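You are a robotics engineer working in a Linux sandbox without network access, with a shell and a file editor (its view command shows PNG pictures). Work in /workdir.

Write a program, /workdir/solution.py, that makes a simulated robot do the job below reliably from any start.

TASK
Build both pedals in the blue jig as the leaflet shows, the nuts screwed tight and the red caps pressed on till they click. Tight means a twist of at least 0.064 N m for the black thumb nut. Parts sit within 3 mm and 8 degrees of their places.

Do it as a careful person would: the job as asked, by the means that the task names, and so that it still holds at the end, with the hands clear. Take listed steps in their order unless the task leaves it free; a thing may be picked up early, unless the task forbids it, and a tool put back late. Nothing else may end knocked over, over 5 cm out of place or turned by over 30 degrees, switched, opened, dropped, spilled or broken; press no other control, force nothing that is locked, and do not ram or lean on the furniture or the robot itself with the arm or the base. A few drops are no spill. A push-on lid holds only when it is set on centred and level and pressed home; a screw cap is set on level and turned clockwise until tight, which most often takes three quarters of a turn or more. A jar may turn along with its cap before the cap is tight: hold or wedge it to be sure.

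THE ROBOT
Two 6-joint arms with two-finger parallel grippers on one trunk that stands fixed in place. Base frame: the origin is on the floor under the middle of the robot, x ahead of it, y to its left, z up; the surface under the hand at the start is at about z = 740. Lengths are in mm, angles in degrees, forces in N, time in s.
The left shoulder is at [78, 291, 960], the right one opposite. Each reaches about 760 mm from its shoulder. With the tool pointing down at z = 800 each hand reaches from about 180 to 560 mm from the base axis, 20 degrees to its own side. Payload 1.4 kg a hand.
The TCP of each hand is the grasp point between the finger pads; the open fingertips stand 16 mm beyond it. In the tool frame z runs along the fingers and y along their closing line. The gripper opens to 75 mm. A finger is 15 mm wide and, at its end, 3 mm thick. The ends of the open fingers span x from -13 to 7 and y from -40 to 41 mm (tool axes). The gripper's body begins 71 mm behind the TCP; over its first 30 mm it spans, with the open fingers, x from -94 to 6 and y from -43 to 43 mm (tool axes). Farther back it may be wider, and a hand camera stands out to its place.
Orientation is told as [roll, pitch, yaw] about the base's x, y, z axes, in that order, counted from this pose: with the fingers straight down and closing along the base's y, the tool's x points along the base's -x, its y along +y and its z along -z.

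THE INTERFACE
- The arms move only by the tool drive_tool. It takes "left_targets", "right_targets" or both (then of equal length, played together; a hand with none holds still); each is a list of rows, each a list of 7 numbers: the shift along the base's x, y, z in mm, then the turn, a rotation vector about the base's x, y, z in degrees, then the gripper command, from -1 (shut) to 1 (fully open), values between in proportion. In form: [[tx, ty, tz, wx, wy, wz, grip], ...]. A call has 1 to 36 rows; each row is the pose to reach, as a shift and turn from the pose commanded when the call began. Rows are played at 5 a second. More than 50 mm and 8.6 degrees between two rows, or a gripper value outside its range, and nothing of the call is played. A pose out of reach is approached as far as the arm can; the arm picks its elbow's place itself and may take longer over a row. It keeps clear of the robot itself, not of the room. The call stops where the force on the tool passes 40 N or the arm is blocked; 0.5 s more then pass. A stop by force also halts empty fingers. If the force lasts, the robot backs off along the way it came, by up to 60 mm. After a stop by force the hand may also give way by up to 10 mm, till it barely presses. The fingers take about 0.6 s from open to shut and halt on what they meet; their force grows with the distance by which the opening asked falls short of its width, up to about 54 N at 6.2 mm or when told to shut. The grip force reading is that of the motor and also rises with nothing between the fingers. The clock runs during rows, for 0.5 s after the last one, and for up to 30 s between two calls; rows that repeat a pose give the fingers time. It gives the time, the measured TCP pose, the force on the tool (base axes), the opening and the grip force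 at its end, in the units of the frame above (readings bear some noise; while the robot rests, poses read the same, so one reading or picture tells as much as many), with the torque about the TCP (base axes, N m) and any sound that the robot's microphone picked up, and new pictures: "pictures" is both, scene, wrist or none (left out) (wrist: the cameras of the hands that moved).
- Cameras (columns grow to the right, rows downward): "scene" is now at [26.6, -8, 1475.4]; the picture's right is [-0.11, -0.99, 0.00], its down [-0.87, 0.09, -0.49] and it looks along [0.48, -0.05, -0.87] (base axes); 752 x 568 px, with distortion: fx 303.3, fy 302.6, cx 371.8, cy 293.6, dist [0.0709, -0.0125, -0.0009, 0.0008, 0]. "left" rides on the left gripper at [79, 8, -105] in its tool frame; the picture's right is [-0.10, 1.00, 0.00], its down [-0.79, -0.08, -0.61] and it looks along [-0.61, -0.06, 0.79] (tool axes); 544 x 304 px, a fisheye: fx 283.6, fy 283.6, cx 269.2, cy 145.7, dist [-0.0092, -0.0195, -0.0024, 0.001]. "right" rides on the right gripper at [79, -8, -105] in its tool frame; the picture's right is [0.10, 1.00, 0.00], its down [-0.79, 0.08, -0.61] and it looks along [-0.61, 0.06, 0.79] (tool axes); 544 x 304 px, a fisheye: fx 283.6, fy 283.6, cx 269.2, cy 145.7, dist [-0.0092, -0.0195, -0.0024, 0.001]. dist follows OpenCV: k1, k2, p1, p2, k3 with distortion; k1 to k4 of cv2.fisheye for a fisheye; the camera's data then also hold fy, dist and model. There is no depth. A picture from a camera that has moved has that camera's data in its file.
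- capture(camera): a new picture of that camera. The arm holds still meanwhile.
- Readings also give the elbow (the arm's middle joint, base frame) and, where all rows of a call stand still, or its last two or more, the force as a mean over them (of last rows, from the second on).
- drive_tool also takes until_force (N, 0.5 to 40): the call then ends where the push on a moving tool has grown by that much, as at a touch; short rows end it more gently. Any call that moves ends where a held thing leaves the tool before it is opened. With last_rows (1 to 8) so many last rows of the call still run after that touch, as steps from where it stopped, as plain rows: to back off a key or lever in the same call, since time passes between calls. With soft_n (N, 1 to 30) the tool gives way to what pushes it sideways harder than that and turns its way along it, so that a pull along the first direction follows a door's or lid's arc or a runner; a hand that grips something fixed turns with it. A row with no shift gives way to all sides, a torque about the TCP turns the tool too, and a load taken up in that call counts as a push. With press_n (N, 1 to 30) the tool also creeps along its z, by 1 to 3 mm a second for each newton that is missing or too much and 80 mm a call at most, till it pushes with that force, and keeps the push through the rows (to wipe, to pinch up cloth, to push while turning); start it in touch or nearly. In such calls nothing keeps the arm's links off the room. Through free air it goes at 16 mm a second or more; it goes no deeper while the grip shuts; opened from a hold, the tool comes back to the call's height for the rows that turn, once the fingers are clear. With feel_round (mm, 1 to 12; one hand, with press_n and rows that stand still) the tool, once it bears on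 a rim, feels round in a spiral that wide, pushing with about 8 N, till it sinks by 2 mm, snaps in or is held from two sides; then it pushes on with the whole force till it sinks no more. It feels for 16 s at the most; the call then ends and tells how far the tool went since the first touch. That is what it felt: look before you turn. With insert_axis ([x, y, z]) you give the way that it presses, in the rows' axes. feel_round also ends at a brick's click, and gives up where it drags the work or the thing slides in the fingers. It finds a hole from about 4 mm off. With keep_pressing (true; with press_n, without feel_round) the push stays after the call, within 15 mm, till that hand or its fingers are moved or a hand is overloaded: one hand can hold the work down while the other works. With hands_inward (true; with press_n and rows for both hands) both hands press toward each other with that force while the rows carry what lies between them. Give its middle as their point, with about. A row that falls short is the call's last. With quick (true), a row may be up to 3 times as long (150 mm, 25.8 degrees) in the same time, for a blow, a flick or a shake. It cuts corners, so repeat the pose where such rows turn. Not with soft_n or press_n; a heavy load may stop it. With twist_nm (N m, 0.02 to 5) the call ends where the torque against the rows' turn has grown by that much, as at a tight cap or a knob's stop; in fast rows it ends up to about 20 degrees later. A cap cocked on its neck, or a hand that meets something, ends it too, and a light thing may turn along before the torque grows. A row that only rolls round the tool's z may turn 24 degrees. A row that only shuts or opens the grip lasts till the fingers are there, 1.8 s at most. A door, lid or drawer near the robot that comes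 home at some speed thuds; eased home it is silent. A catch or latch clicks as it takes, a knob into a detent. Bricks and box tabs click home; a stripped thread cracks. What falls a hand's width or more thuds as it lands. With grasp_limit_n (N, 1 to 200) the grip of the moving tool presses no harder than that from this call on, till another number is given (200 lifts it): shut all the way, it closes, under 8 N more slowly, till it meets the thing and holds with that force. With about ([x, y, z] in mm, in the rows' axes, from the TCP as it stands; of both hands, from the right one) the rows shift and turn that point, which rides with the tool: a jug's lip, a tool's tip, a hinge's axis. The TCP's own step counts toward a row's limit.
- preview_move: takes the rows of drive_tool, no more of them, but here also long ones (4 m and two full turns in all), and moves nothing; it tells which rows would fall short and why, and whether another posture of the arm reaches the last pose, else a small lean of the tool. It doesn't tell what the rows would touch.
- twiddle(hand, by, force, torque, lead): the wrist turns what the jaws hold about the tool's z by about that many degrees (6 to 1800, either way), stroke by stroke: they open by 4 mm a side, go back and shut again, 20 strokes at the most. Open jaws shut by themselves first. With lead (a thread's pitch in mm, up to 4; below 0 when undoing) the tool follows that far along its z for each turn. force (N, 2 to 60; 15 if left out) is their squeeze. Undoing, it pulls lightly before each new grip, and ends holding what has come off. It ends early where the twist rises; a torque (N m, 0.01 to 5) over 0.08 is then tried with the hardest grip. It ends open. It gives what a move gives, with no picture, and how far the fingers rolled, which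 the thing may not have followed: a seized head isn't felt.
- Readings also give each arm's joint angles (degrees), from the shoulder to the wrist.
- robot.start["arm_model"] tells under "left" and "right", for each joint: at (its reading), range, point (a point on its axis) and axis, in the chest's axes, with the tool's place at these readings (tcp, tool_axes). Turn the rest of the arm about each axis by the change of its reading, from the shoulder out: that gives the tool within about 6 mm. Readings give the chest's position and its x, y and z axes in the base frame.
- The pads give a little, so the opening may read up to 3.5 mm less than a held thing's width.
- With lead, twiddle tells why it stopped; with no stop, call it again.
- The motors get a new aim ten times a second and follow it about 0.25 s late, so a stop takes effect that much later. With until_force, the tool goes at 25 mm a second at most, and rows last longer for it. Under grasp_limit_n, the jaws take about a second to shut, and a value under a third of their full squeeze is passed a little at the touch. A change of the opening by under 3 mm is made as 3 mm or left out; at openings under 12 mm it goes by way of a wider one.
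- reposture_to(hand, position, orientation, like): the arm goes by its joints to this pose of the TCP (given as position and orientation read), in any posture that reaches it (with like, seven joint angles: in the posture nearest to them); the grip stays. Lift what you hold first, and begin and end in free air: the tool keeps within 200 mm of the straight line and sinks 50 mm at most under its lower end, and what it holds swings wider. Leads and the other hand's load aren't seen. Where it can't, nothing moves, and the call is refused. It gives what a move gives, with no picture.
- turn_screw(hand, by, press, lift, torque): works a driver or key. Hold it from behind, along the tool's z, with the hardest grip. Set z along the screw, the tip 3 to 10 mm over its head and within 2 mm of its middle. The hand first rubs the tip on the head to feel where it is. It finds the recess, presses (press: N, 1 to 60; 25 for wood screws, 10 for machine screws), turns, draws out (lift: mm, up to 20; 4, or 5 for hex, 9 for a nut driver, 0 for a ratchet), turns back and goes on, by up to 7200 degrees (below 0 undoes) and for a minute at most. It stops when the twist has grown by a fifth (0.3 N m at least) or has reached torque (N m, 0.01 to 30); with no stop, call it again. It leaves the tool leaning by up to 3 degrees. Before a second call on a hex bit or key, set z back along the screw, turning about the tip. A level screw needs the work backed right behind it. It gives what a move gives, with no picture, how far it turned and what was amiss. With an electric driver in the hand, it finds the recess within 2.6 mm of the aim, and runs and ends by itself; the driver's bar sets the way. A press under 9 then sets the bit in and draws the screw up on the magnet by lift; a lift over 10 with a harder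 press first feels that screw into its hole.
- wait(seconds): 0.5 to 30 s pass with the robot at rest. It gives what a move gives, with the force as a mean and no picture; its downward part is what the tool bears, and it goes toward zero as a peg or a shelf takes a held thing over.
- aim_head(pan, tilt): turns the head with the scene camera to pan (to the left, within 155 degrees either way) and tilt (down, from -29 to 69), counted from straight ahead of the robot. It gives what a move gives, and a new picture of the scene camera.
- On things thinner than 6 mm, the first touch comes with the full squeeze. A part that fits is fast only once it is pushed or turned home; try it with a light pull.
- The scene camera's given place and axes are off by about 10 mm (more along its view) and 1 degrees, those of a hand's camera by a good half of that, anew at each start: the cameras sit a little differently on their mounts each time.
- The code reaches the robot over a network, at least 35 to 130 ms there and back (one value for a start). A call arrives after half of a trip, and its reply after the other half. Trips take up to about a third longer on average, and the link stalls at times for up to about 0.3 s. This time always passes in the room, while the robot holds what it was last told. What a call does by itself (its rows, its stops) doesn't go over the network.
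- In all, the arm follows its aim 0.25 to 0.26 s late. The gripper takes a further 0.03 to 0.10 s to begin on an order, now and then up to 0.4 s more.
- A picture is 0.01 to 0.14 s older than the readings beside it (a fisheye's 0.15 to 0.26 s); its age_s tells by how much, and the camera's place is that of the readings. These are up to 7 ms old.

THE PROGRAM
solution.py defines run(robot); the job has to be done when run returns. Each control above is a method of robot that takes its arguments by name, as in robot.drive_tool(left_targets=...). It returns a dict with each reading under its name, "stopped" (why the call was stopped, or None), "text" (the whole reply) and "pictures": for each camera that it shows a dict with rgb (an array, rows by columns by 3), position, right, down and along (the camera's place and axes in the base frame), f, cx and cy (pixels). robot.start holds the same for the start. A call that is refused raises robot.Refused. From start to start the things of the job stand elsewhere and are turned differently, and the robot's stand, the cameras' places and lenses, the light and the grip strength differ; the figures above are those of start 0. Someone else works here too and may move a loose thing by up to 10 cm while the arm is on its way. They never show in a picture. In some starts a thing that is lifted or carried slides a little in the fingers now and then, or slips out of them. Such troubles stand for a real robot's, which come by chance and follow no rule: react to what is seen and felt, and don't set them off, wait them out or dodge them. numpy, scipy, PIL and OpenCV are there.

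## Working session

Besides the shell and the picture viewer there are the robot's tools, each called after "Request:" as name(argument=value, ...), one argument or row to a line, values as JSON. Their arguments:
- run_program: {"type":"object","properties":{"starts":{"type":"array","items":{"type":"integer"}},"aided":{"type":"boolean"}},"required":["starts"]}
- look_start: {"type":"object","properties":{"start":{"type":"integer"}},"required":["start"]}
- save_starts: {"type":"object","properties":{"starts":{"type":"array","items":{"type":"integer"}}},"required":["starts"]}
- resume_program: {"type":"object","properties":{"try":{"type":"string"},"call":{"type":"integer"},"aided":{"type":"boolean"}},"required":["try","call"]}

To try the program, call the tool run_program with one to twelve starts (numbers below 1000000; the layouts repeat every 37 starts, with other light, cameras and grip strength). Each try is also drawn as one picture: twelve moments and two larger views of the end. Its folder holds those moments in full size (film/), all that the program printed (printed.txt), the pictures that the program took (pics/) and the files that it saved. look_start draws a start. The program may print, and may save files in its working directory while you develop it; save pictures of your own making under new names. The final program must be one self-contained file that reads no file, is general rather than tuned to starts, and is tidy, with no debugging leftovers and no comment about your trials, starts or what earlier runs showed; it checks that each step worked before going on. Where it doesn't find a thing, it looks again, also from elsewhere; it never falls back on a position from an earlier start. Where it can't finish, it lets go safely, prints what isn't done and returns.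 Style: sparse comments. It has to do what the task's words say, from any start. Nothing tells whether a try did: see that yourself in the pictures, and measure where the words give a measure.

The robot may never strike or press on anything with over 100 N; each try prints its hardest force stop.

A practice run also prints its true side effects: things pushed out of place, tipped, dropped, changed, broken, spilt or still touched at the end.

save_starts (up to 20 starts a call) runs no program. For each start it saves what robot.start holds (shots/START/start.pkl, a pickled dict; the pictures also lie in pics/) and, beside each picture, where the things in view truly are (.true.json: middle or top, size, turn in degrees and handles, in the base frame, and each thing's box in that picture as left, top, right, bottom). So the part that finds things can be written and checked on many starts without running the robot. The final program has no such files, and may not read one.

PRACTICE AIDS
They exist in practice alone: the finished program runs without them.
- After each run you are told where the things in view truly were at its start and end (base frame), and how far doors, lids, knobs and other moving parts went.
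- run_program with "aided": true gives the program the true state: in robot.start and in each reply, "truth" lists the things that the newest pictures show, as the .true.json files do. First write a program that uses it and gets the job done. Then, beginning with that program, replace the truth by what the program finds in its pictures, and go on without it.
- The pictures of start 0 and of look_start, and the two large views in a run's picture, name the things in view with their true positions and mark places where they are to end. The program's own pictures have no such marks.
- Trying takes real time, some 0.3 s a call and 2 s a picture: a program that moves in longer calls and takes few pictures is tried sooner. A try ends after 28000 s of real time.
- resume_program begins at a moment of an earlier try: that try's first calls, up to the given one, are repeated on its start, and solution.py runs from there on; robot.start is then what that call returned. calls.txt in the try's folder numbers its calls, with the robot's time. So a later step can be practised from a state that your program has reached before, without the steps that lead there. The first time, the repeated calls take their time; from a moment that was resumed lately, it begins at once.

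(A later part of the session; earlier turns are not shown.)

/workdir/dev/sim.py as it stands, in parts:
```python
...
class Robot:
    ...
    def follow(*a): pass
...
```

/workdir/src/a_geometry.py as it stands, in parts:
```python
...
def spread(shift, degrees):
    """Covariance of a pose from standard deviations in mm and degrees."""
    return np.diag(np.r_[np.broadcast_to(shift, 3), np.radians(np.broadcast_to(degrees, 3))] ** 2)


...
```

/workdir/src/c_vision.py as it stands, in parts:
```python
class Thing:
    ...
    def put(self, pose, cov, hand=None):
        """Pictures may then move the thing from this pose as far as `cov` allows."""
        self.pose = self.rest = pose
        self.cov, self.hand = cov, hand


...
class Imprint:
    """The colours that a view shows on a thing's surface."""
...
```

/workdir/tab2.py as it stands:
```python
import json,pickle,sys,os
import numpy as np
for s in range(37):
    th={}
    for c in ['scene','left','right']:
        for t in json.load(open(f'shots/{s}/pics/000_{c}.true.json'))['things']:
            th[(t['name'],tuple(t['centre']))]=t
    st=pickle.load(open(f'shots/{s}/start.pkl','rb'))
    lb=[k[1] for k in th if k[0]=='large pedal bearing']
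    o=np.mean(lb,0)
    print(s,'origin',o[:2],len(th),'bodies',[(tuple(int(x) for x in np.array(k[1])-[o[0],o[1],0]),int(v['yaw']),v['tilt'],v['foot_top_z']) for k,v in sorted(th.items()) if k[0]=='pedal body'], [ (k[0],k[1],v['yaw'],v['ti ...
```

```bash
cd /workdir && cat src/i_steps.py; cat dev/sim.py | head -120
```

```text
STEPS = {  # the leaflet's order: height of the foot, heights to let go at, edges on the way down (height, how true the aim must be)
    'spindle': (4, [0], [(16, 0.5), (11, 0), (4.7, 0)]),
    'seal': (24, range(0, 50, 4), [(100, 0.8)]),
    'large bearing': (28, range(0, 50, 4), [(96, 0.8)]),
    'body': (28, [0], [(96, 0.8), (89, 0), (10, 0.5), (7, 0)]),
    'small bearing': (102, range(14), [(22, 0.35), (13, 0)]),
    'bush': (108, range(14), [(16, 0.35), (7, 0)]),
    'nut': (115.6, [3], [(8.4, 0.35)]),
    'cap': (104, [3], [(23, 0.8), (7, 0.5)]),
    'reflector': (42, range(0, 22, 2), [(52, 0.3)])}
TOES = {'seal': 14, 'large bearing': 14, 'small bearing': 9, 'bush': 8.5, 'cap': 9}  # the fingers' gap when their tips press
DIMMED = ('seal', 'bush', 'cap', 'reflector')  # these look much darker in the hand's shadow
TIGHT = 0.13  # N m, with a margin over what is asked


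class Seat:
    """Where a part belongs. The pedal tells which of its parts are in place, by kind."""

    def __init__(self, kind, y, pedal):
        height, self.drops, self.edges = STEPS[kind]
        self.kind, self.home, self.pedal = kind, Pose((JIG_X, y, height)), pedal

    @property
    def guides(self):
        return [self.pedal[kind] for kind in ('body', 'spindle') if kind in self.pedal][:1]

    def lean(self):
        """How the pedal stands off its ideal place."""
        return next((guide.pose @ guide.seat.home.inv() for guide in self.guides), Pose())

    def stop(self, room):
        return Stop(self.home, self.edges[0][0] + 5, self.drops, room=room, drop_cost=0.2 if self.kind == 'seal' else 0.04)

    def offset(self, part):
        return (self.lean() @ self.home).local(where(part) @ part.skin.mean(0)) - part.skin.mean(0)

    def holds(self, part):
        x, y, z = self.offset(part)
        down = part.snapped if self.kind == 'cap' else z < (7 if self.kind == 'nut' else 1.8)
        return part.trusted and part.hand is None and np.hypot(x, y) < 2 and down

    def caught(self, part):
        """Whether the part is on the pedal, but has yet to be pushed home."""
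        x, y, z = self.offset(part)
        on = part.trusted and part.hand is None and np.hypot(x, y) < 2.5 and z < self.edges[-1 if self.kind == 'cap' else 0][0] - 1.5
        return on and self.kind in TOES and not self.holds(part)

    def find(self, cell, part, view):
        """Looks for the part in this seat, or caught above it."""
        best, pose, last, top = 0.35 + 0.03 * min(len(part.tried), 4), None, part.pose, self.edges[0][0]
        heights = np.arange(5.5 if self.kind == 'nut' else 0, top + 3, 2.5)
        part.trusted, part.snapped = True, cell.clicked
        for height, part.shade in itertools.product(heights, (0.45, 1) if self.kind in DIMMED else (1,)):
            part.put((self.lean() @ self.home).shifted(Z * height), spread((0.4, 0.4, 1.5), 2))
            fit([view], cell.scene(), [part], only=[part], reaches=(4, 2, 2))
            score = part.found * min(1, part.shown / 8)
            if score > best and self.offset(part)[2] > -1.8:
                best, pose = score, part.pose
                if score > 0.45 and self.holds(part):
                    break
        part.put(pose or last, spread(0.5, 1.5))
        part.trusted, part.shade, part.misses, part.rise = pose is not None, 1.0, 0, top + 8 - self.offset(part)[2]
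        say('  in seat', part.kind, f1(self.offset(part)), '%.2f' % best, part.shown, part.trusted) #DEV
        return part.trusted

    def take(self, part):
        part.put(self.home, hinged(Z * (10 - self.home.p[2]), (0.25, 0.25, 0.1), (0.35, 0.35, 1)))
        part.done, self.pedal[self.kind] = True, part


def held_at(part, leg, height, hop=(0, 0, 0)):
    """The tool's pose that holds the part so high above its seat."""
    target = (part.seat.lean() @ leg.target).shifted(Z * height + np.array(hop[:2]) @ ground_axes(leg.hand))
    return tool_for(part, Pose(target.p, turn(Z, hop[2]) @ target.R), leg.target @ leg.grip.pose)


def work_in(hand, part, level):
    """By turns taps and rocks the held part on the edge that it stands on, till it has sunk to this level."""
    start, foot = hand.pose, where(part).p
    for k in range(6):
        if part.seat.offset(part)[2] < level:
            break
        if k % 2:
            poses = [start.turned(turn(turn(Z, 45 * i) @ X, 1.8 + k / 4), foot).shifted(-Z * 5) for i in range(12)]
        else:
            poses = [start.shifted(turn(Z, 55 * i) @ X * (0.8 + i / 8) - Z * depth) for i in range(3 * k, 3 * k + 6) for depth in (-1, 5.5)]
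        hand.drive(poses + [start.shifted(-Z * 4.5)], dwell=0, loose=True)
        say('  work in', k, '%.1f' % part.seat.offset(part)[2], st(hand)) #DEV


def lower(cell, part, leg, end):
    """Lowers the held part toward its seat; where it lands on an edge it is lifted and aimed anew."""
    hand, seat, hops = leg.hand, part.seat, iter(HOPS)
    cell.travel(hand, held_at(part, leg, seat.edges[0][0] + 16))
    for edge, tolerance in [(edge, tolerance) for edge, tolerance in seat.edges if edge > end]:
        hop, inner = (0, 0, 0), not tolerance
        while True:
            if tolerance:
                if seat.offset(part)[2] > edge + 25:
                    hand.drive([held_at(part, leg, edge + 12)], pace=8, dwell=0, loose=True)
                hand.drive([held_at(part, leg, edge + 5.5, hop)], pace=3)
                line_up(cell, hand, lambda: held_at(part, leg, edge + 5.5, hop), [part, *seat.guides], tolerance)
            hand.drive([held_at(part, leg, max(edge - 6, end - 1.5), hop)], pace=2, dwell=2, loose=True)
            if inner:
                work_in(hand, part, max(edge - 3.2, end - 0.2))
            height = seat.offset(part)[2]
            if edge < end + 2:
                break
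            if height > edge - 3.2:
                view = watch(cell, hand, part, learn=False)
                height = seat.offset(part)[2] + view.pose.p[2] - hand.pose.p[2]
            say('  edge %.0f at %.1f' % (edge, height), f1(ground_axes(hand) @ seat.offset(part)), st(hand)) #DEV
            if height < edge - (1.2 if part.kind == 'nut' else 2.2) - max(0, np.hypot(*seat.offset(part)[:2]) - 1.5) / 2:
                break
            hop, tolerance = next(hops, None), 0.35
            hand.drive([hand.pose.shifted(Z * (9 if hop else seat.edges[0][0] + 12 - height))], pace=5, dwell=0, loose=True)
            if hop is None:
                raise Trouble('the %s does not go on' % part.kind)
    if seat.offset(part)[2] > end:
        room, bulk = Room(cell.obstacles()), hand.shape(leg.grip.opening)
        end = next((drop for drop in seat.drops if drop >= end and room.clearance(held_at(part, leg, drop), bulk) > 0.5), end)
        hand.drive([held_at(part, leg, end - 1.5)], pace=8 if edge - end > 20 else 2, dwell=2, loose=True)
    say('  lowered', f1(seat.offset(part)), st(hand)) #DEV


def pusher(cell, part, rise):
    """A hand, and its pose in the pedal's frame when the fingertips have pushed the part home."""
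    top, room, options = part.seat.home @ (Z * part.skin[:, 2].max()), Room(cell.obstacles(part)), []
    for hand, heading, tilt in itertools.product(cell.hands, range(-135, 136, 15), range(-15, 46, 5)):
        R = attitude(heading, tilt)
        pose = Pose(top - R @ (0.3 + np.clip(tilt, -6, 6), 0, 14), R)
        cost = hand.reach(pose.p + np.outer((-10, rise), Z), np.array([R, R]))[1].mean() + ((tilt - 5) / 25) ** 2
        options.append((cost + hand.parked + np.linalg.norm(pose.minus(hand.pose)[3:]) / 2, hand, pose))
    for cost, hand, pose in sorted(options, key=lambda option: option[0]):
        bulk = hand.shape(TOES[part.kind] + 8)
        if np.isfinite(cost) and all(room.clearance(pose.shifted(Z * z), bulk) > 2 for z in np.arange(3, rise, 10)):
            return hand, pose
    raise Trouble('no hand can push the %s home' % part.kind)


def push_home(cell, part):
    """Bears on the part with the fingertips, harder and harder: on a ring till it is down, on a cap till it snaps."""
    seat, gap, cap = part.seat, TOES[part.kind], part.kind == 'cap'
    height, rise = seat.offset(part)[2], max(18, 136 - seat.home.p[2] - part.skin[:, 2].max())
    hand, pose = pusher(cell, part, rise)
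    say('push', part.kind, hand.side, hd(pose.R), 'h %.1f' % height, stamp(cell)) #DEV

    def above(height):
        return (seat.lean() @ pose).shifted(Z * height)

    cell.travel(hand, above(rise), gap + 8)
    hand.drive([above(height + 6)], pace=8)
    line_up(cell, hand, lambda: above(height + 6), seat.guides, 0.8, 2)
    hand.drive([above(height + 3)] * 5 + [above(height)], gap, pace=1.5, loose=True)
    rest, drift = above(0), np.zeros(6)
    for force in range(6, 36, 4) if cap else (6, 10, 14, 18):
        aim = hand.pressing(above(np.clip(hand.pose.p[2] - rest.p[2], 0, height)), force).moved(-drift)
        around = [aim.shifted(turn(Z, a) @ X * force / 4) for a in range(0, 360, 45) if force > 6 and not cap]
        hand.drive([aim, *around, aim], pace=3, loose=True)
        drift += 0.7 * hand.pose.minus(rest) * (1, 1, 0, 1, 1, 0)
        say('  press', force, f6(hand.pose.minus(rest)), st(hand), cell.clicked) #DEV
        if cap and cell.clicked or hand.pose.p[2] < rest.p[2] + (-4 - force / 3 if cap else 0.5):
            break
    hand.drive([hand.pose, above(height + 4)], pace=5, dwell=0, loose=True)
    hand.drive([], 2 * part.skin[:, 0].max() + 2 * SPARE, dwell=1)
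    seat.find(cell, part, cell.look(hand))
    hand.drive([above(rise)], pace=10, loose=True)


def widest_sweep(cell, nut, options):
    """Of these hands and grips, the one that turns the nut farthest in a stroke, and its headings, clockwise."""
    room, sweeps = Room(cell.obstacles(nut)), []
    headings = np.arange(176, -180, -4)
    for hand, grip in options:
        poses = [Pose(nut.seat.home.p, turn(Z, heading)) @ grip.pose for heading in headings]
        cost = hand.reach(np.array([pose.p for pose in poses]), np.array([pose.R for pose in poses]))[1]
        clear = [c < 1.4 and hand.reaches(pose.shifted(Z * 26)) and room.clearance(pose, hand.shape(grip.opening)) > 2
                 for pose, c in zip(poses, cost)]
        for free, run in itertools.groupby(range(len(poses)), clear.__getitem__):
            run = headings[list(run)][:56]
            if free and len(run) > 4:
                sweeps.append((len(run) - 3 * awkwardness(poses[0].R[None])[0] - 2 * hand.parked, hand, grip, run[::2]))
    return max(sweeps, key=lambda sweep: sweep[0], default=(0, None, None, []))[1:]


def start_thread(cell, nut, leg):
    """Sets the held nut on the spindle and gives it its first turn."""
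    headings = widest_sweep(cell, nut, [(leg.hand, leg.grip)])[2][1:]
    say('  first stroke', headings[:1], headings[-1:]) #DEV
    if len(headings):
        leg.target = Pose(leg.target.p, turn(Z, headings[0]))
    lower(cell, nut, leg, leg.drop)
    if len(headings):
        first, centre = held_at(nut, leg, 4), nut.seat.lean() @ nut.seat.home.p
        leg.hand.drive([first.turned(turn(Z, heading - headings[0]), centre) for heading in headings], twist_nm=0.1)


def tighten(cell, nut):
    """Turns the nut in strokes, the hand circling it, till the twist has twice stopped the hand with the nut down."""
    seat, grips = nut.seat, [grip for grip in grips_of('nut') if not grip.cost]
    hand, grip, headings = widest_sweep(cell, nut, itertools.product(cell.hands, grips))
    if hand is None:
        raise Trouble('no hand can turn the nut')
    say('tighten', hand.side, hd(grip.pose.R), headings[0], headings[-1], stamp(cell)) #DEV
    height, firm = seat.offset(nut)[2], 0

    def circle(headings, sink=0.0):
        centre = seat.lean() @ seat.home.p + Z * (height - sink)
        return [Pose(centre, turn(Z, heading)) @ grip.pose for heading in headings]

    cell.travel(hand, circle(headings[:1], -24)[0], grip.opening)
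    cell.look(hand, *seat.guides)
    hand.drive(circle(headings[:1]), pace=7)
    for _ in range(3200 // (headings[0] - headings[-1]) + 4):
        nut.put((seat.lean() @ seat.home).shifted(Z * height), spread((0.3, 0.3, 0.6), 1))
        cell.look(hand, nut, *seat.guides)
        height = max(seat.offset(nut)[2], -0.5)
        hand.drive(circle(headings[:1]), 0, dwell=4, grasp_limit_n=45 if firm else GRIP_FORCE)
        gripped = abs(hand.gap - grip.width) < 2.5
        reply = hand.drive(circle(headings[1:], 1.2 if height > 5 else 0.5), twist_nm=TIGHT if firm else 0.09) if gripped else {}
        stopped = 'torque' in (reply.get('stopped') or '')
        passed = headings[headings > (hand.pose @ grip.pose.inv()).yaw - 4]
        say('  stroke h %.1f firm %d stopped %d after %d' % (height, firm, stopped, 8 * len(passed)), st(hand), f1(100 * np.array(reply.get(hand.side + '_moment', 0)))) #DEV
        hand.drive([], grip.opening, dwell=1)
        tight = gripped and height < 2 and (firm and stopped and len(passed) < 7 or firm > 3)
        if tight or not gripped:
            break
        firm = firm + 1 if stopped or height < 0.2 else 0
        height -= 8 * len(passed) / 360 * (not stopped)
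        hand.drive(circle(passed[::-1]))
    hand.drive([hand.pose.shifted(Z * 24)], pace=8)
    if not tight:
        nut.trusted = False
        raise Trouble('the nut does not get tight')


def fit_in(cell, part, leg):
    hand, seat = leg.hand, part.seat
    if part.kind == 'nut':
        start_thread(cell, part, leg)
    else:
        lower(cell, part, leg, leg.drop)
    hand.release()
    part.put(seat.lean() @ seat.home, spread(0.5, 1.5))
    if part.kind == 'reflector':
        body = seat.pedal['body']
        side = body.pose.local(seat.home.p)[1]
        body.solids = [solid for solid in body.solids if solid.seen or solid.centre[1] * side < 0]
    seat.find(cell, part, cell.look(hand))
    clear = max(leg.retreat[2], seat.edges[0][0] + 14 - leg.drop if part.kind in RINGS else 0)
    hand.drive([hand.pose.shifted(np.r_[leg.retreat[:2], clear])], pace=10, loose=True)


def relocate(cell, part, view=None):
    """Finds a part again; if it was last at its seat, there first."""
    seat, views = part.seat, []
    if seat and np.hypot(*seat.offset(part)[:2]) < 30:
        part.trusted = False
        for height in (5, seat.edges[0][0], 5):
            views.append(glance(cell, seat.home.p + Z * height, views))
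            if seat.find(cell, part, views[-1]):
                return
    hunt(cell, part, view)


def recover(cell):
    """Frees the hands, and finds again whatever is not where it was thought to be."""
    view = survey(cell) if cell.adrift else None
    for hand in cell.hands:
        if hand.load is not None:
            put_away(cell, hand)
    for part in cell.parts:
        if not part.trusted or part.misses > 1:
            relocate(cell, part, view)


def survey(cell):
    """Finds the board, shows it to both hands, and gives the head's view of it."""
    base, view = overview(cell)
    cell.settle(base)
    cell.adrift = False
    say('base', f1(base.p), '%.1f' % base.yaw) #DEV
    for hand, side in zip(cell.hands, (1, -1)):
        hand.P[19:25, 19:25] += np.diag(hand.SPREADS[19:25] ** 2) * (np.trace(hand.P[19:22, 19:22]) < 200)
        glance(cell, np.array([75, 60 * side, 0.0]), hands=[hand])
    return view


def allot(cell):
    """Gives each part a seat, the leftmost part of a kind the leftmost seat."""
    if cell.parts[0].seat: return #DEV
    pedals = {y: {} for y in (-SOCKET_Y, SOCKET_Y)}
    for kind in STEPS:
        offsets = (-CHANNEL_Y, CHANNEL_Y) if kind == 'reflector' else (0,)
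        parts = sorted((part for part in cell.parts if part.kind == kind), key=lambda part: (part.pose @ part.skin.mean(0))[1])
        for part, (y, offset) in zip(parts, itertools.product(pedals, offsets)):
            part.seat = Seat(kind, y + offset, pedals[y])


def fetch_early(cell, part):
    """Moves a part to where it can wait, if the growing pedals would make it hard to get at."""
    later = outlook(cell, part)
    cost = cost_of(route(cell, part, later))
    say('later', part.kind, f1(part.pose.p), '%.1f' % cost, stamp(cell)) #DEV
    if cost > 9 and (np.isinf(cost) or cost_of(route(cell, part, cell.obstacles(part), later=Room(later))) < cost - 2):
        bring(cell, part, later=Room(later))


def install(cell, part):
    jammed = part.pushes > 1 and part.seat.offset(part)[2] > 1.8
    if not part.seat.holds(part) and (jammed or not part.seat.caught(part)):
        leg = bring(cell, part)
        with noted(part, leg):
            pick(cell, part, leg)
            part.pushes, cell.clicked = 0, False
            fit_in(cell, part, leg)
    if not part.trusted:
        relocate(cell, part)
    if part.seat.caught(part):
        part.pushes += 1
        push_home(cell, part)
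    if not part.trusted:
        relocate(cell, part)
    if not part.seat.holds(part):
        raise Trouble('the %s did not reach its seat' % part.kind)
    if part.kind == 'nut':
        tighten(cell, part)
    part.seat.take(part)


def persist(cell, step, *arguments, tries=6):
    for k in range(tries):
        try:
            recover(cell)
            return step(cell, *arguments)
        except cell.mishaps as trouble:
            if not isinstance(trouble, Trouble): import traceback; say(traceback.format_exc()) #DEV
            print('Trying again:' if k < tries - 1 else 'Giving up:', trouble)
            say('TROUBLE', trouble, stamp(cell)) #DEV
    raise Trouble('a step failed %d times' % tries)
# offline harness: python3 dev/sim.py stub|render start [faults]
import sys,os,pickle,json,time,glob,shutil
mode,N=sys.argv[1],int(sys.argv[2]); FAULT=sys.argv[3] if len(sys.argv)>3 else ''
d='/workdir/off/%s_%d%s'%(mode,N,FAULT); shutil.rmtree(d,ignore_errors=True); os.makedirs(d); os.chdir(d)
for _f in sorted(glob.glob('/workdir/src/[a-y]_*.py'))+['/workdir/dev/hooks.py',os.environ.get('MAIN','/workdir/src/z_run.py')]: exec(compile(open(_f).read(),_f,'exec'))
STATE=None
from scipy.spatial.transform import Rotation as Rot
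rng=np.random.default_rng(N)
def truths(n): return [t for c in ('scene','left','right') for t in json.load(open(f'/workdir/shots/{n%37}/pics/000_{c}.true.json'))['things']]
O=np.mean(np.unique([t['centre'] for t in truths(N) if t['name']=='large pedal bearing'],axis=0),0); O[2]=752
BASE=Pose(O)
def world():
    W=[Thing(k,SHAPES[k],Pose(p)) for k,p in HOMES]
    for c,t in {tuple(t['centre']):t for t in truths(N) if t['name']=='pedal body'}.items():
        p=np.array(c)-O; yaw,tilt=t['yaw'],t['tilt']; flip=180*rng.integers(2)
        R=turn(Z,yaw+90+flip)@turn(Y,tilt if tilt>20 else 0)
        if N%37==15 and p[1]>0: R=turn(Z,yaw+flip+90)@turn(X,90); p=np.array((216,143,31.))
        W.append(Thing('body',SHAPES['body'],Pose(p-R@(0,0,40),R)))
    caps=pickle.load(open('/workdir/dev/caps.pkl','rb')).get(N%37,[])[:2]; caps=[c for c in caps if c[0][0]<310]
    for kind,count in (('body',2-sum(w.kind=='body' for w in W)),('cap',2)):
      for k in range(count):
        if kind=='cap' and k<len(caps):
            p,ax=caps[k]; R=swing(Z,ax*rng.choice((1,-1))) if abs(ax[2])<.5 else np.eye(3)
            p=np.r_[p[:2],floor_at(p)+(13 if abs(ax[2])<.5 else 13.5)]; W.append(Thing('cap',SHAPES['cap'],Pose(p-R@(0,0,13.5),R)))
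        else:
            W.append(Thing(kind,SHAPES[kind])); scatter(W[-1],W)
    return W
def scatter(w,W,near=None,rest=None):
    sh=Silhouette(w.kind,[],[]); pts=np.vstack([o.pose@o.skin for o in W if o is not w]+[BOARD.skin[BOARD.skin[:,2]>1]])
    for _ in range(5000):
        p=rng.uniform((-70,-340),(200,340)) if near is None else near[:2]+rng.uniform(-70,70,2)
        pose=sh.resting(p,turn(Z,rng.uniform(0,360))@(np.eye(3) if rest is None else rest),floor_at(p)); s=pose@w.skin
        if len({floor_at(q) for q in s})==1 and floor_at(p)<5 and within(s).all() and min(so.distance(pose.local(pts[np.linalg.norm(pts-pose.p,axis=1)<200])).min(initial=99) for so in w.solids)>(8 if w.kind in STRAYS else 2): w.pose=pose; return
    raise SystemExit('no scatter')
BOARD=Thing('board',board_solids()); W=world()
for w in W: w.holder=None; w.fine=np.vstack([s.skin(1.0) for s in w.solids]); w.at=None
WORST={}
class Robot:
    class Refused(Exception): pass
    def __init__(s):
        s.start=pickle.load(open(f'/workdir/shots/{N%37}/start.pkl','rb')); s.t=0; s.cmd={}; s.read={}; s.gap={}; s.mount={}; s.arm={}; s.held={}; s.bulk={}; s.picks=0; s.room=None
        chest=Pose(s.start['chest position'],square(np.array(s.start['chest axes']).T))
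        for h in ('left','right'):
            r,p,y=s.start[h+'_orientation']; s.cmd[h]=s.read[h]=Pose(s.start[h+'_position'],turn(Z,y)@turn(Y,p)@turn(X,r)@DOWN); s.gap[h]=75.; s.held[h]=None
            s.mount[h]=s.cmd[h].inv()@camera_pose(s.start['pictures'][h]); s.arm[h]=Arm(s.start['arm_model'][h],chest)
    def true(s,h): return BASE.inv()@s.read[h]
    def reply(s,stopped=None,heard=None,pictures={}):
        r=dict(stopped=stopped,text='',time=s.t,pictures=pictures,heard=heard)
        for h in s.cmd:
            r[h+'_position']=s.read[h].p.copy(); r[h+'_orientation']=Rot.from_matrix(s.read[h].R@DOWN).as_euler('xyz',degrees=True)
            r[h+'_finger_gap']=s.gap[h]; r[h+'_contact_force']=np.zeros(3); r[h+'_moment']=np.zeros(3)
        return r
    def seat(s,w):
        mid=w.pose@w.skin.mean(0)
        for y in ([a+b for a in (64,-64) for b in (36.9,-36.9)] if w.kind=='reflector' else (64,-64)):
            if np.hypot(mid[0]-JIG_X,mid[1]-y)<2.5 and abs(w.pose.axis[2])>.99 and mid[2]-w.skin.mean(0)[2]<STEPS[w.kind][0]+STEPS[w.kind][2][0][0]: return y,mid[2]-w.skin.mean(0)[2]-STEPS[w.kind][0]
    def let_go(s,h):
        w=s.held[h]; s.held[h]=None; s.room=None; seat=s.seat(w)
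        if seat:
            if w.at is None: w.at={'nut':5.8,'cap':3.5,'small bearing':5.5,'seal':8*(N%2),'bush':6.8*(N%2)}.get(w.kind,0)
            w.pose=Pose((JIG_X,seat[0],STEPS[w.kind][0]+w.at))
        else:
            rest=max(RESTS[w.kind]+((INVERTED,) if w.kind in RINGS else ()),key=lambda R:max(abs(R[2]@w.pose.R[2]) if abs(R[2,2])<.5 else R[2]@w.pose.R[2],-1))
            up=w.pose.R[2]; want=rest[2]*(np.sign(rest[2]@up) if abs(rest[2,2])<.5 else 1)
            if w.kind not in SYMMETRY and abs(up[2])<.7: want=unit(up*(1,1,0))
            mid=w.pose@w.skin.mean(0); w.pose=w.pose.turned(swing(w.pose.R@want,Z),mid); drop=(w.pose@w.skin)[:,2].min()-floor_at(mid); w.pose=w.pose.shifted(-Z*drop)
            say('    WORLD let go',w.kind,f1(w.pose.p),'drop %.1f'%drop)
    def drive_tool(s,left_targets=None,right_targets=None,**o):
        h='left' if left_targets else 'right'; rows=left_targets or right_targets; origin=s.cmd[h]; last=np.zeros(6); stopped=heard=None
        if not 1<=len(rows)<=36: raise s.Refused('rows')
        for row in rows:
            x=np.r_[row[:3],np.radians(row[3:6])]; step=Pose().moved(x).minus(Pose().moved(last)); last=x
            if np.linalg.norm(step[:3])>50 or np.degrees(np.linalg.norm(step[3:]))>8.6 or not np.isfinite(row).all(): raise s.Refused('step too long %s'%f6(step))
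        for row in rows:
            s.t+=.2; before=s.true(h); s.cmd[h]=s.read[h]=origin.moved(np.r_[row[:3],np.radians(row[3:6])]); ask=(row[6]+1)*37.5
            room=s.arm[h].inverse(s.cmd[h].p[None],s.cmd[h].R[None])[1]
            if room.min()<0: say('    WORLD out of reach',h,f1(room))
            w=s.held[h]
            if w is not None and ask>s.gap[h]+1: s.let_go(h); w=None
            if w is None:
                s.gap[h]=ask
                if ask<1:
                    def wide(c):
                        q=s.true(h).local(c.pose@c.fine); q=q[(np.abs(q[:,0])<6.3)&(q[:,2]<14)&(q[:,2]>-13)&(np.abs(q[:,1])<s.was+2)]
                        return -np.ptp(q[:,1]) if len(q) else 0
                    for c in sorted(W,key=wide):
                        q=s.true(h).local(c.pose@c.fine); q=q[(np.abs(q[:,0])<6.3)&(q[:,2]<14)&(q[:,2]>-13)&(np.abs(q[:,1])<s.was+2)]
                        if len(q):
                            w=s.held[h]=c; s.gap[h]=np.ptp(q[:,1])-.7; c.rel=(s.true(h).inv()@c.pose).shifted(-Y*(q[:,1].max()+q[:,1].min())/2*(c.at is None)); s.room=None; s.carried=0
                            if c.at is None: s.picks+=1
                            break
                else: s.was=ask/2
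            if w is None and s.gap[h]<15:
                toe=min((s.true(h)@(x,0,14) for x in (6.3,-5.7)),key=lambda p:p[2])
                for c in W:
                    if c.at is not None and c.kind in TOES and np.hypot(*(toe-c.pose.p)[:2])<12:
                        deep=c.pose.p[2]+c.skin[:,2].max()-toe[2]
                        if c.at and deep>9: c.pose=c.pose.shifted(-Z*c.at); deep-=c.at; c.at=0; heard='snap' if c.kind=='cap' else None
                        if deep>0: s.read[h]=s.read[h].shifted(Z*deep); toe=toe+Z*deep
            if w is not None:
                w.pose=s.true(h)@w.rel; seat=s.seat(w); s.carried+=1
                if seat:
                    floor=w.at if w.at is not None else {'nut':5.8,'cap':3.5}.get(w.kind,0)
                    if w.kind=='nut' and seat[1]<floor+.5:
                        floor=w.at=floor+wrap(s.true(h).yaw-before.yaw)/360*0+(-wrap((before@Pose(R=DOWN)).yaw-(s.true(h)@Pose(R=DOWN)).yaw)/360)
                        if floor<0: floor=w.at=0; stopped='stopped: the torque grew by the amount asked'
                    pass
                    if seat[1]<floor: s.read[h]=s.read[h].shifted(Z*(floor-seat[1])); w.pose=s.true(h)@w.rel
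                elif w.at is None:
                    low=(w.pose@w.skin)[:,2].min()-floor_at(w.pose@w.skin.mean(0))
                    if low<0 and s.carried>8: s.read[h]=s.read[h].shifted(-Z*low); w.pose=s.true(h)@w.rel
                    if s.carried==12 and 'slide' in FAULT and s.picks%3==0: w.rel=w.rel.turned(turn(Y,rng.uniform(-8,8)),Z*7).shifted(Z*rng.uniform(0,3)); say('    WORLD slide')
                    if s.carried==16 and 'drop' in FAULT and s.picks%5==1:
                        s.held[h]=None; s.gap[h]=0; s.room=None; scatter(w,W,w.pose.p,RESTS[w.kind][-1] if w.kind not in RINGS else None); say('    WORLD drop',w.kind,f1(w.pose.p),f1(w.pose.axis)); w=None
            if mode=='stub':
                s.room=s.room or Room([BOARD]+[c for c in W if c not in s.held.values()])
                g=round(s.gap[h]); s.bulk[h,g]=s.bulk.get((h,g)) or Bulk(hand_solids(g,s.mount[h]))
                gap=s.room.clearance(s.true(h),s.bulk[h,g],5)
                if gap<0: say('    WORLD collision %.1f'%gap,h,f1(s.true(h).p))
                if w is not None and not s.seat(w) and s.carried>14:
```

```bash
cd /workdir && sed -n 120,200p dev/sim.py; cat lg.sh; python3 tab2.py 2>/dev/null | head -50
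```

```text
                if w is not None and not s.seat(w) and s.carried>14:
                    q=w.pose.local(s.room.points); q=q[np.linalg.norm(q-w.skin.mean(0),axis=1)<70]
                    if len(q) and min(so.distance(q).min() for so in w.solids)<-.5: say('    WORLD load collision',w.kind,f1(w.pose.p))
            if stopped: s.cmd[h]=s.read[h]; break
        s.t+=.6
        if 'move' in FAULT and s.t>getattr(s,'next',90):
            s.next=s.t+200; w=rng.choice([w for w in W if w.at is None and w.kind in STRAYS and w not in s.held.values()] or [None])
            if w: scatter(w,W,w.pose.p); s.room=None; say('    WORLD moved',w.kind,f1(w.pose.p))
        return s.reply(stopped,heard)
    def wait(s,seconds): s.t+=seconds; return s.reply()
    def shot(s,name,cam):
        p=dict(s.start['pictures'][name]); c=BASE@cam; p.update(position=c.p,right=c.R[:,0],down=c.R[:,1],along=c.R[:,2]); s.t+=.3
        if mode=='render':
            v=View(p,cam); things=[BOARD]+W
            for h in s.cmd: things.append(Thing('f',finger_solids(s.gap[h]),s.true(h)))
            uv=np.stack(np.meshgrid(*(np.arange(n,dtype=float) for n in v.size)),-1).reshape(-1,2)
            col=np.mean([trace(v,things,v.rays(uv+o))[1] for o in ((-.25,-.25),(.25,.25))],0).reshape(v.rgb.shape)
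            p['rgb']=np.clip(cv2.GaussianBlur(col,(0,0),.6)+rng.normal(0,2,col.shape),0,255).astype(np.uint8)
        return s.reply(pictures={name:p})
    def capture(s,camera): return s.shot(camera,s.true(camera)@s.mount[camera])
    def aim_head(s,pan,tilt): return s.shot('scene',BASE.inv()@camera_pose(s.start['pictures']['scene']))
ROBOT=Robot()
Hand.calibrate=lambda s,p:1
def checkpoint(c,extra=None): say('== checkpoint',stamp(c))
if mode=='stub':
    def twin(part): return min((w for w in W if w.kind==part.kind),key=lambda w:np.linalg.norm(w.pose@w.skin.mean(0)-where(part)@part.skin.mean(0)))
    def off(w,part): return np.linalg.norm(w.pose@w.skin.mean(0)-where(part)@part.skin.mean(0))
    class V: pass
    def look(cell,hand,*free,learn=True):
        cell.robot.capture(camera=hand.side); v=V(); v.pose=ROBOT.true(hand.side); v.camera=v.pose@hand.mount; v.good=v.fisheye=True
        if learn: hand.learn(v.pose,spread(.2,.06)/2)
        for part in free:
            w=twin(part); part.shown=50; part.found=0.8 if off(w,part)<6 else 0
            if part.found and not part.done:
                pose=w.pose if part.hand is None else v.pose.inv()@w.pose; mid=part.pose@part.skin.mean(0)
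                part.pose=part.pose.turned(swing(part.pose.axis,pose.axis*np.sign(pose.axis@part.pose.axis)),mid).shifted(pose@w.skin.mean(0)-mid)
        LOG.append(0); return v
    Cell.look=look
    def follow(*a): pass
    def overview(cell):
        for hand in cell.hands: cell.park(hand)
        return BASE,None
    def hunt(cell,part,view=None):
        part.trusted=False
        w=min((w for w in W if w.kind==part.kind and all(not o.trusted or o.kind!=w.kind or off(w,o)>8 for o in cell.parts)),key=lambda w:off(w,part))
        mid=w.pose@w.skin.mean(0); views=[]
        for k in range(2): views.append(glance(cell,np.r_[mid[:2],floor_at(mid)+10],views))
        pose=Pose(w.pose.p) if w.pose.axis[2]>.997 and w.kind not in SYMMETRY else w.pose
        part.put(pose,spread(1,1)); part.trusted,part.traced,part.misses,part.rise=True,True,0,24
    def find(seat,cell,part,view):
        w=twin(part) ; part.trusted=np.linalg.norm((w.pose.p-seat.home.p)[:2])<2; part.rise=seat.edges[0][0]+8
        if part.trusted: part.put(w.pose,spread(.5,1.5))
        return part.trusted
    Seat.find=find
if len(sys.argv)>4: exec(open('/workdir/'+sys.argv[4]).read()); sys.exit()
t0=time.process_time()
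run(ROBOT)
log=open('log.txt').read()
print(mode,N,FAULT,'placed',sum(w.at==0 for w in W),'of',len(W),'sim t %.0f cpu %.0f looks %d'%(ROBOT.t,time.process_time()-t0,len(LOG)),{k:log.count(k) for k in ('TROUBLE','WORLD coll','WORLD load','out of reach','set down','in the way','Traceback') if k in log})
#!/bin/bash
# lg.sh run_start [from-call to-call] : compact log
f=/workdir/runs/$1/log.txt
if [ -z "$2" ]; then grep -v -E '^  #|^    miss |checkpoint|^pick|^  shut|^later|^  STOP|  raised|  hunt|missing\?' $f | sed -E 's/ gap [0-9.]+ F/ F/; s/ to\[[-0-9. ]*\]//; s/ r[0-9]+\)/)/' | cut -c1-150
else awk -v a=$2 -v b=$3 '{ if (match($0,/[ (]c[0-9]+ /)) c=substr($0,RSTART+2,RLENGTH-3)+0; if (c>=a && c<=b) print }' $f | cut -c1-185; fi
0 origin [332. -25.] 16 bodies [((48, -182, 792), -99, 0, [752.0, 832.0]), ((180, 215, 796), -90, 0, [756.0, 836.0])] []
1 origin [332. -75.] 16 bodies [((-11, -313, 792), -11, 0, [752.0, 832.0]), ((204, 282, 792), 7, 0, [752.0, 832.0])] []
2 origin [432.  75.] 16 bodies [((-72, -249, 780), 70, 0, [740.0, 820.0]), ((279, 295, 754), -90, 89, [739.0, 768.0])] []
3 origin [382. -25.] 16 bodies [((-68, -42, 780), -106, 0, [740.0, 820.0]), ((264, 35, 753), -92, 90, [740.0, 766.0])] []
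4 origin [332.  25.] 16 bodies [((155, -181, 793), 140, 7, [748.0, 838.0]), ((180, 215, 796), -90, 0, [756.0, 836.0])] []
5 origin [282. -75.] 16 bodies [((162, 274, 792), -126, 0, [752.0, 832.0]), ((240, -30, 780), -85, 0, [740.0, 820.0])] []
6 origin [282. -25.] 16 bodies [((58, -289, 792), 104, 0, [752.0, 832.0]), ((260, 322, 753), 123, 90, [740.0, 766.0])] []
7 origin [232. -75.] 16 bodies [((-9, -375, 764), 179, 74, [740.0, 788.0]), ((58, 310, 792), -99, 0, [752.0, 832.0])] []
8 origin [382. -75.] 16 bodies [((116, -340, 780), -17, 0, [740.0, 820.0]), ((264, 228, 756), 122, 95, [736.0, 776.0])] []
9 origin [382.  25.] 16 bodies [((174, -252, 792), 14, 0, [752.0, 832.0]), ((265, 190, 756), -128, 95, [736.0, 776.0])] []
10 origin [282. -25.] 16 bodies [((30, -348, 780), -176, 0, [740.0, 820.0]), ((142, 249, 772), 51, 81, [749.0, 796.0])] [('pedal spindle', (383.0, 258.0, 814.0), -89.0, 3)]
11 origin [382.  25.] 16 bodies [((20, -331, 780), 180, 0, [740.0, 820.0]), ((281, 20, 753), 86, 90, [740.0, 766.0])] []
12 origin [332.  25.] 16 bodies [((130, 193, 792), 99, 0, [752.0, 832.0]), ((243, -161, 780), -104, 0, [740.0, 820.0])] []
13 origin [282.  25.] 16 bodies [((46, 147, 792), 92, 0, [752.0, 832.0]), ((150, -301, 792), 75, 0, [752.0, 832.0])] []
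14 origin [332. -25.] 16 bodies [((243, -206, 783), 39, 9, [736.0, 829.0]), ((266, 273, 757), 121, 96, [737.0, 776.0])] []
15 origin [432. -25.] 16 bodies [((146, -359, 756), -27, 95, [736.0, 776.0]), ((216, 143, 766), -162, 90, [737.0, 795.0])] []
16 origin [382. -25.] 16 bodies [((34, -373, 764), 168, 74, [738.0, 789.0]), ((216, 274, 792), 36, 0, [752.0, 832.0])] []
17 origin [282. -75.] 16 bodies [((175, 265, 792), 41, 0, [752.0, 832.0]), ((270, -172, 756), 125, 94, [736.0, 775.0])] []
18 origin [332. -75.] 16 bodies [((189, 250, 792), 111, 0, [752.0, 832.0]), ((191, -181, 792), -29, 0, [752.0, 832.0])] []
19 origin [382.  25.] 16 bodies [((55, -39, 792), -109, 0, [752.0, 832.0]), ((215, 150, 792), 90, 0, [752.0, 832.0])] []
20 origin [332. -25.] 16 bodies [((46, -40, 792), 98, 0, [752.0, 832.0]), ((160, 231, 792), -178, 0, [752.0, 832.0])] []
21 origin [332. -25.] 16 bodies [((50, -307, 792), 69, 0, [752.0, 832.0]), ((151, 203, 793), 177, 7, [748.0, 838.0])] []
22 origin [432. -25.] 16 bodies [((180, -215, 796), -90, 0, [756.0, 836.0]), ((206, 274, 792), 32, 0, [752.0, 832.0])] []
23 origin [ 282. -125.] 16 bodies [((181, -290, 792), -156, 0, [752.0, 832.0]), ((270, 89, 753), 70, 90, [740.0, 766.0])] []
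24 origin [382.  25.] 16 bodies [((187, -257, 793), 120, 7, [748.0, 838.0]), ((241, 227, 783), -170, 9, [736.0, 829.0])] []
25 origin [432.  25.] 16 bodies [((238, 183, 783), 151, 9, [736.0, 830.0]), ((270, -167, 753), -85, 90, [737.0, 769.0])] []
26 origin [432. -25.] 16 bodies [((-74, -228, 780), 104, 0, [740.0, 820.0]), ((186, 269, 792), -120, 0, [752.0, 832.0])] []
27 origin [332. -75.] 16 bodies [((30, -346, 780), 176, 0, [740.0, 820.0]), ((242, 212, 780), 103, 0, [740.0, 820.0])] []
28 origin [332. -25.] 16 bodies [((159, -186, 793), -54, 7, [748.0, 838.0]), ((204, 260, 792), 11, 0, [752.0, 832.0])] []
29 origin [382.  25.] 16 bodies [((124, -334, 780), 5, 0, [740.0, 820.0]), ((217, 250, 792), 136, 0, [752.0, 832.0])] []
30 origin [432. -75.] 16 bodies [((150, 214, 793), -143, 4, [750.0, 836.0]), ((195, -170, 792), -177, 0, [752.0, 832.0])] []
31 origin [432. -75.] 16 bodies [((183, -287, 792), -58, 0, [752.0, 832.0]), ((188, 310, 792), 115, 0, [752.0, 832.0])] []
32 origin [ 432. -125.] 16 bodies [((167, -254, 792), 1, 0, [752.0, 832.0]), ((216, 273, 792), 59, 0, [752.0, 832.0])] []
33 origin [432. -25.] 16 bodies [((183, 262, 792), 113, 0, [752.0, 832.0]), ((263, -164, 756), -46, 95, [736.0, 777.0])] []
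34 origin [382.  25.] 16 bodies [((153, 286, 792), 103, 0, [752.0, 832.0]), ((182, -265, 793), 72, 6, [749.0, 837.0])] []
35 origin [382.  75.] 16 bodies [((147, -204, 792), 47, 0, [752.0, 832.0]), ((211, 224, 792), -101, 0, [752.0, 832.0])] []
36 origin [ 382. -125.] 16 bodies [((57, 90, 792), -102, 0, [752.0, 832.0]), ((76, -45, 792), 83, 0, [752.0, 832.0])] []
```

```bash
cd /workdir && export OMP_NUM_THREADS=1 && python3 - <<'E'
s=open('dev/sim.py').read()
s=s.replace("    def follow(*a): pass\n","    def follow(*a): pass\n    def Imprint(*a): pass\n")
s=s.replace("        if part.trusted: part.put(w.pose,spread(.5,1.5))\n","        part.snapped=cell.clicked\n        if part.trusted: part.put(w.pose,spread(.5,1.5))\n")
open('dev/sim.py','w').write(s)
E
(timeout 560 python3 dev/sim.py stub 11 2>&1 | tail -3) & (timeout 560 python3 dev/sim.py render 3 2>&1 | tail -3); wait; tail -5 off/render_3/log.txt | cut -c1-150
```

```text
Both pedals are built.
stub 11  placed 20 of 20 sim t 1192 cpu 55 looks 187 {'WORLD coll': 96, 'set down': 3}
Both pedals are built.
render 3  placed 20 of 20 sim t 1148 cpu 116 looks 173 {'set down': 1}
  lowered [-0.0 0.0 8.5] gap 6.0 F[0.0 0.0 0.0] lag[-0.0 0.0 0.0]
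  #172 c631 l 1033 0.97 e[0.0 0.0 0.1][0.0 0.0 0.0]
  in seat reflector [0.3 -0.1 -0.4] 0.96 25 True
== checkpoint (c632 t1142 r116)
END [] (c634 t1148 r116)
```

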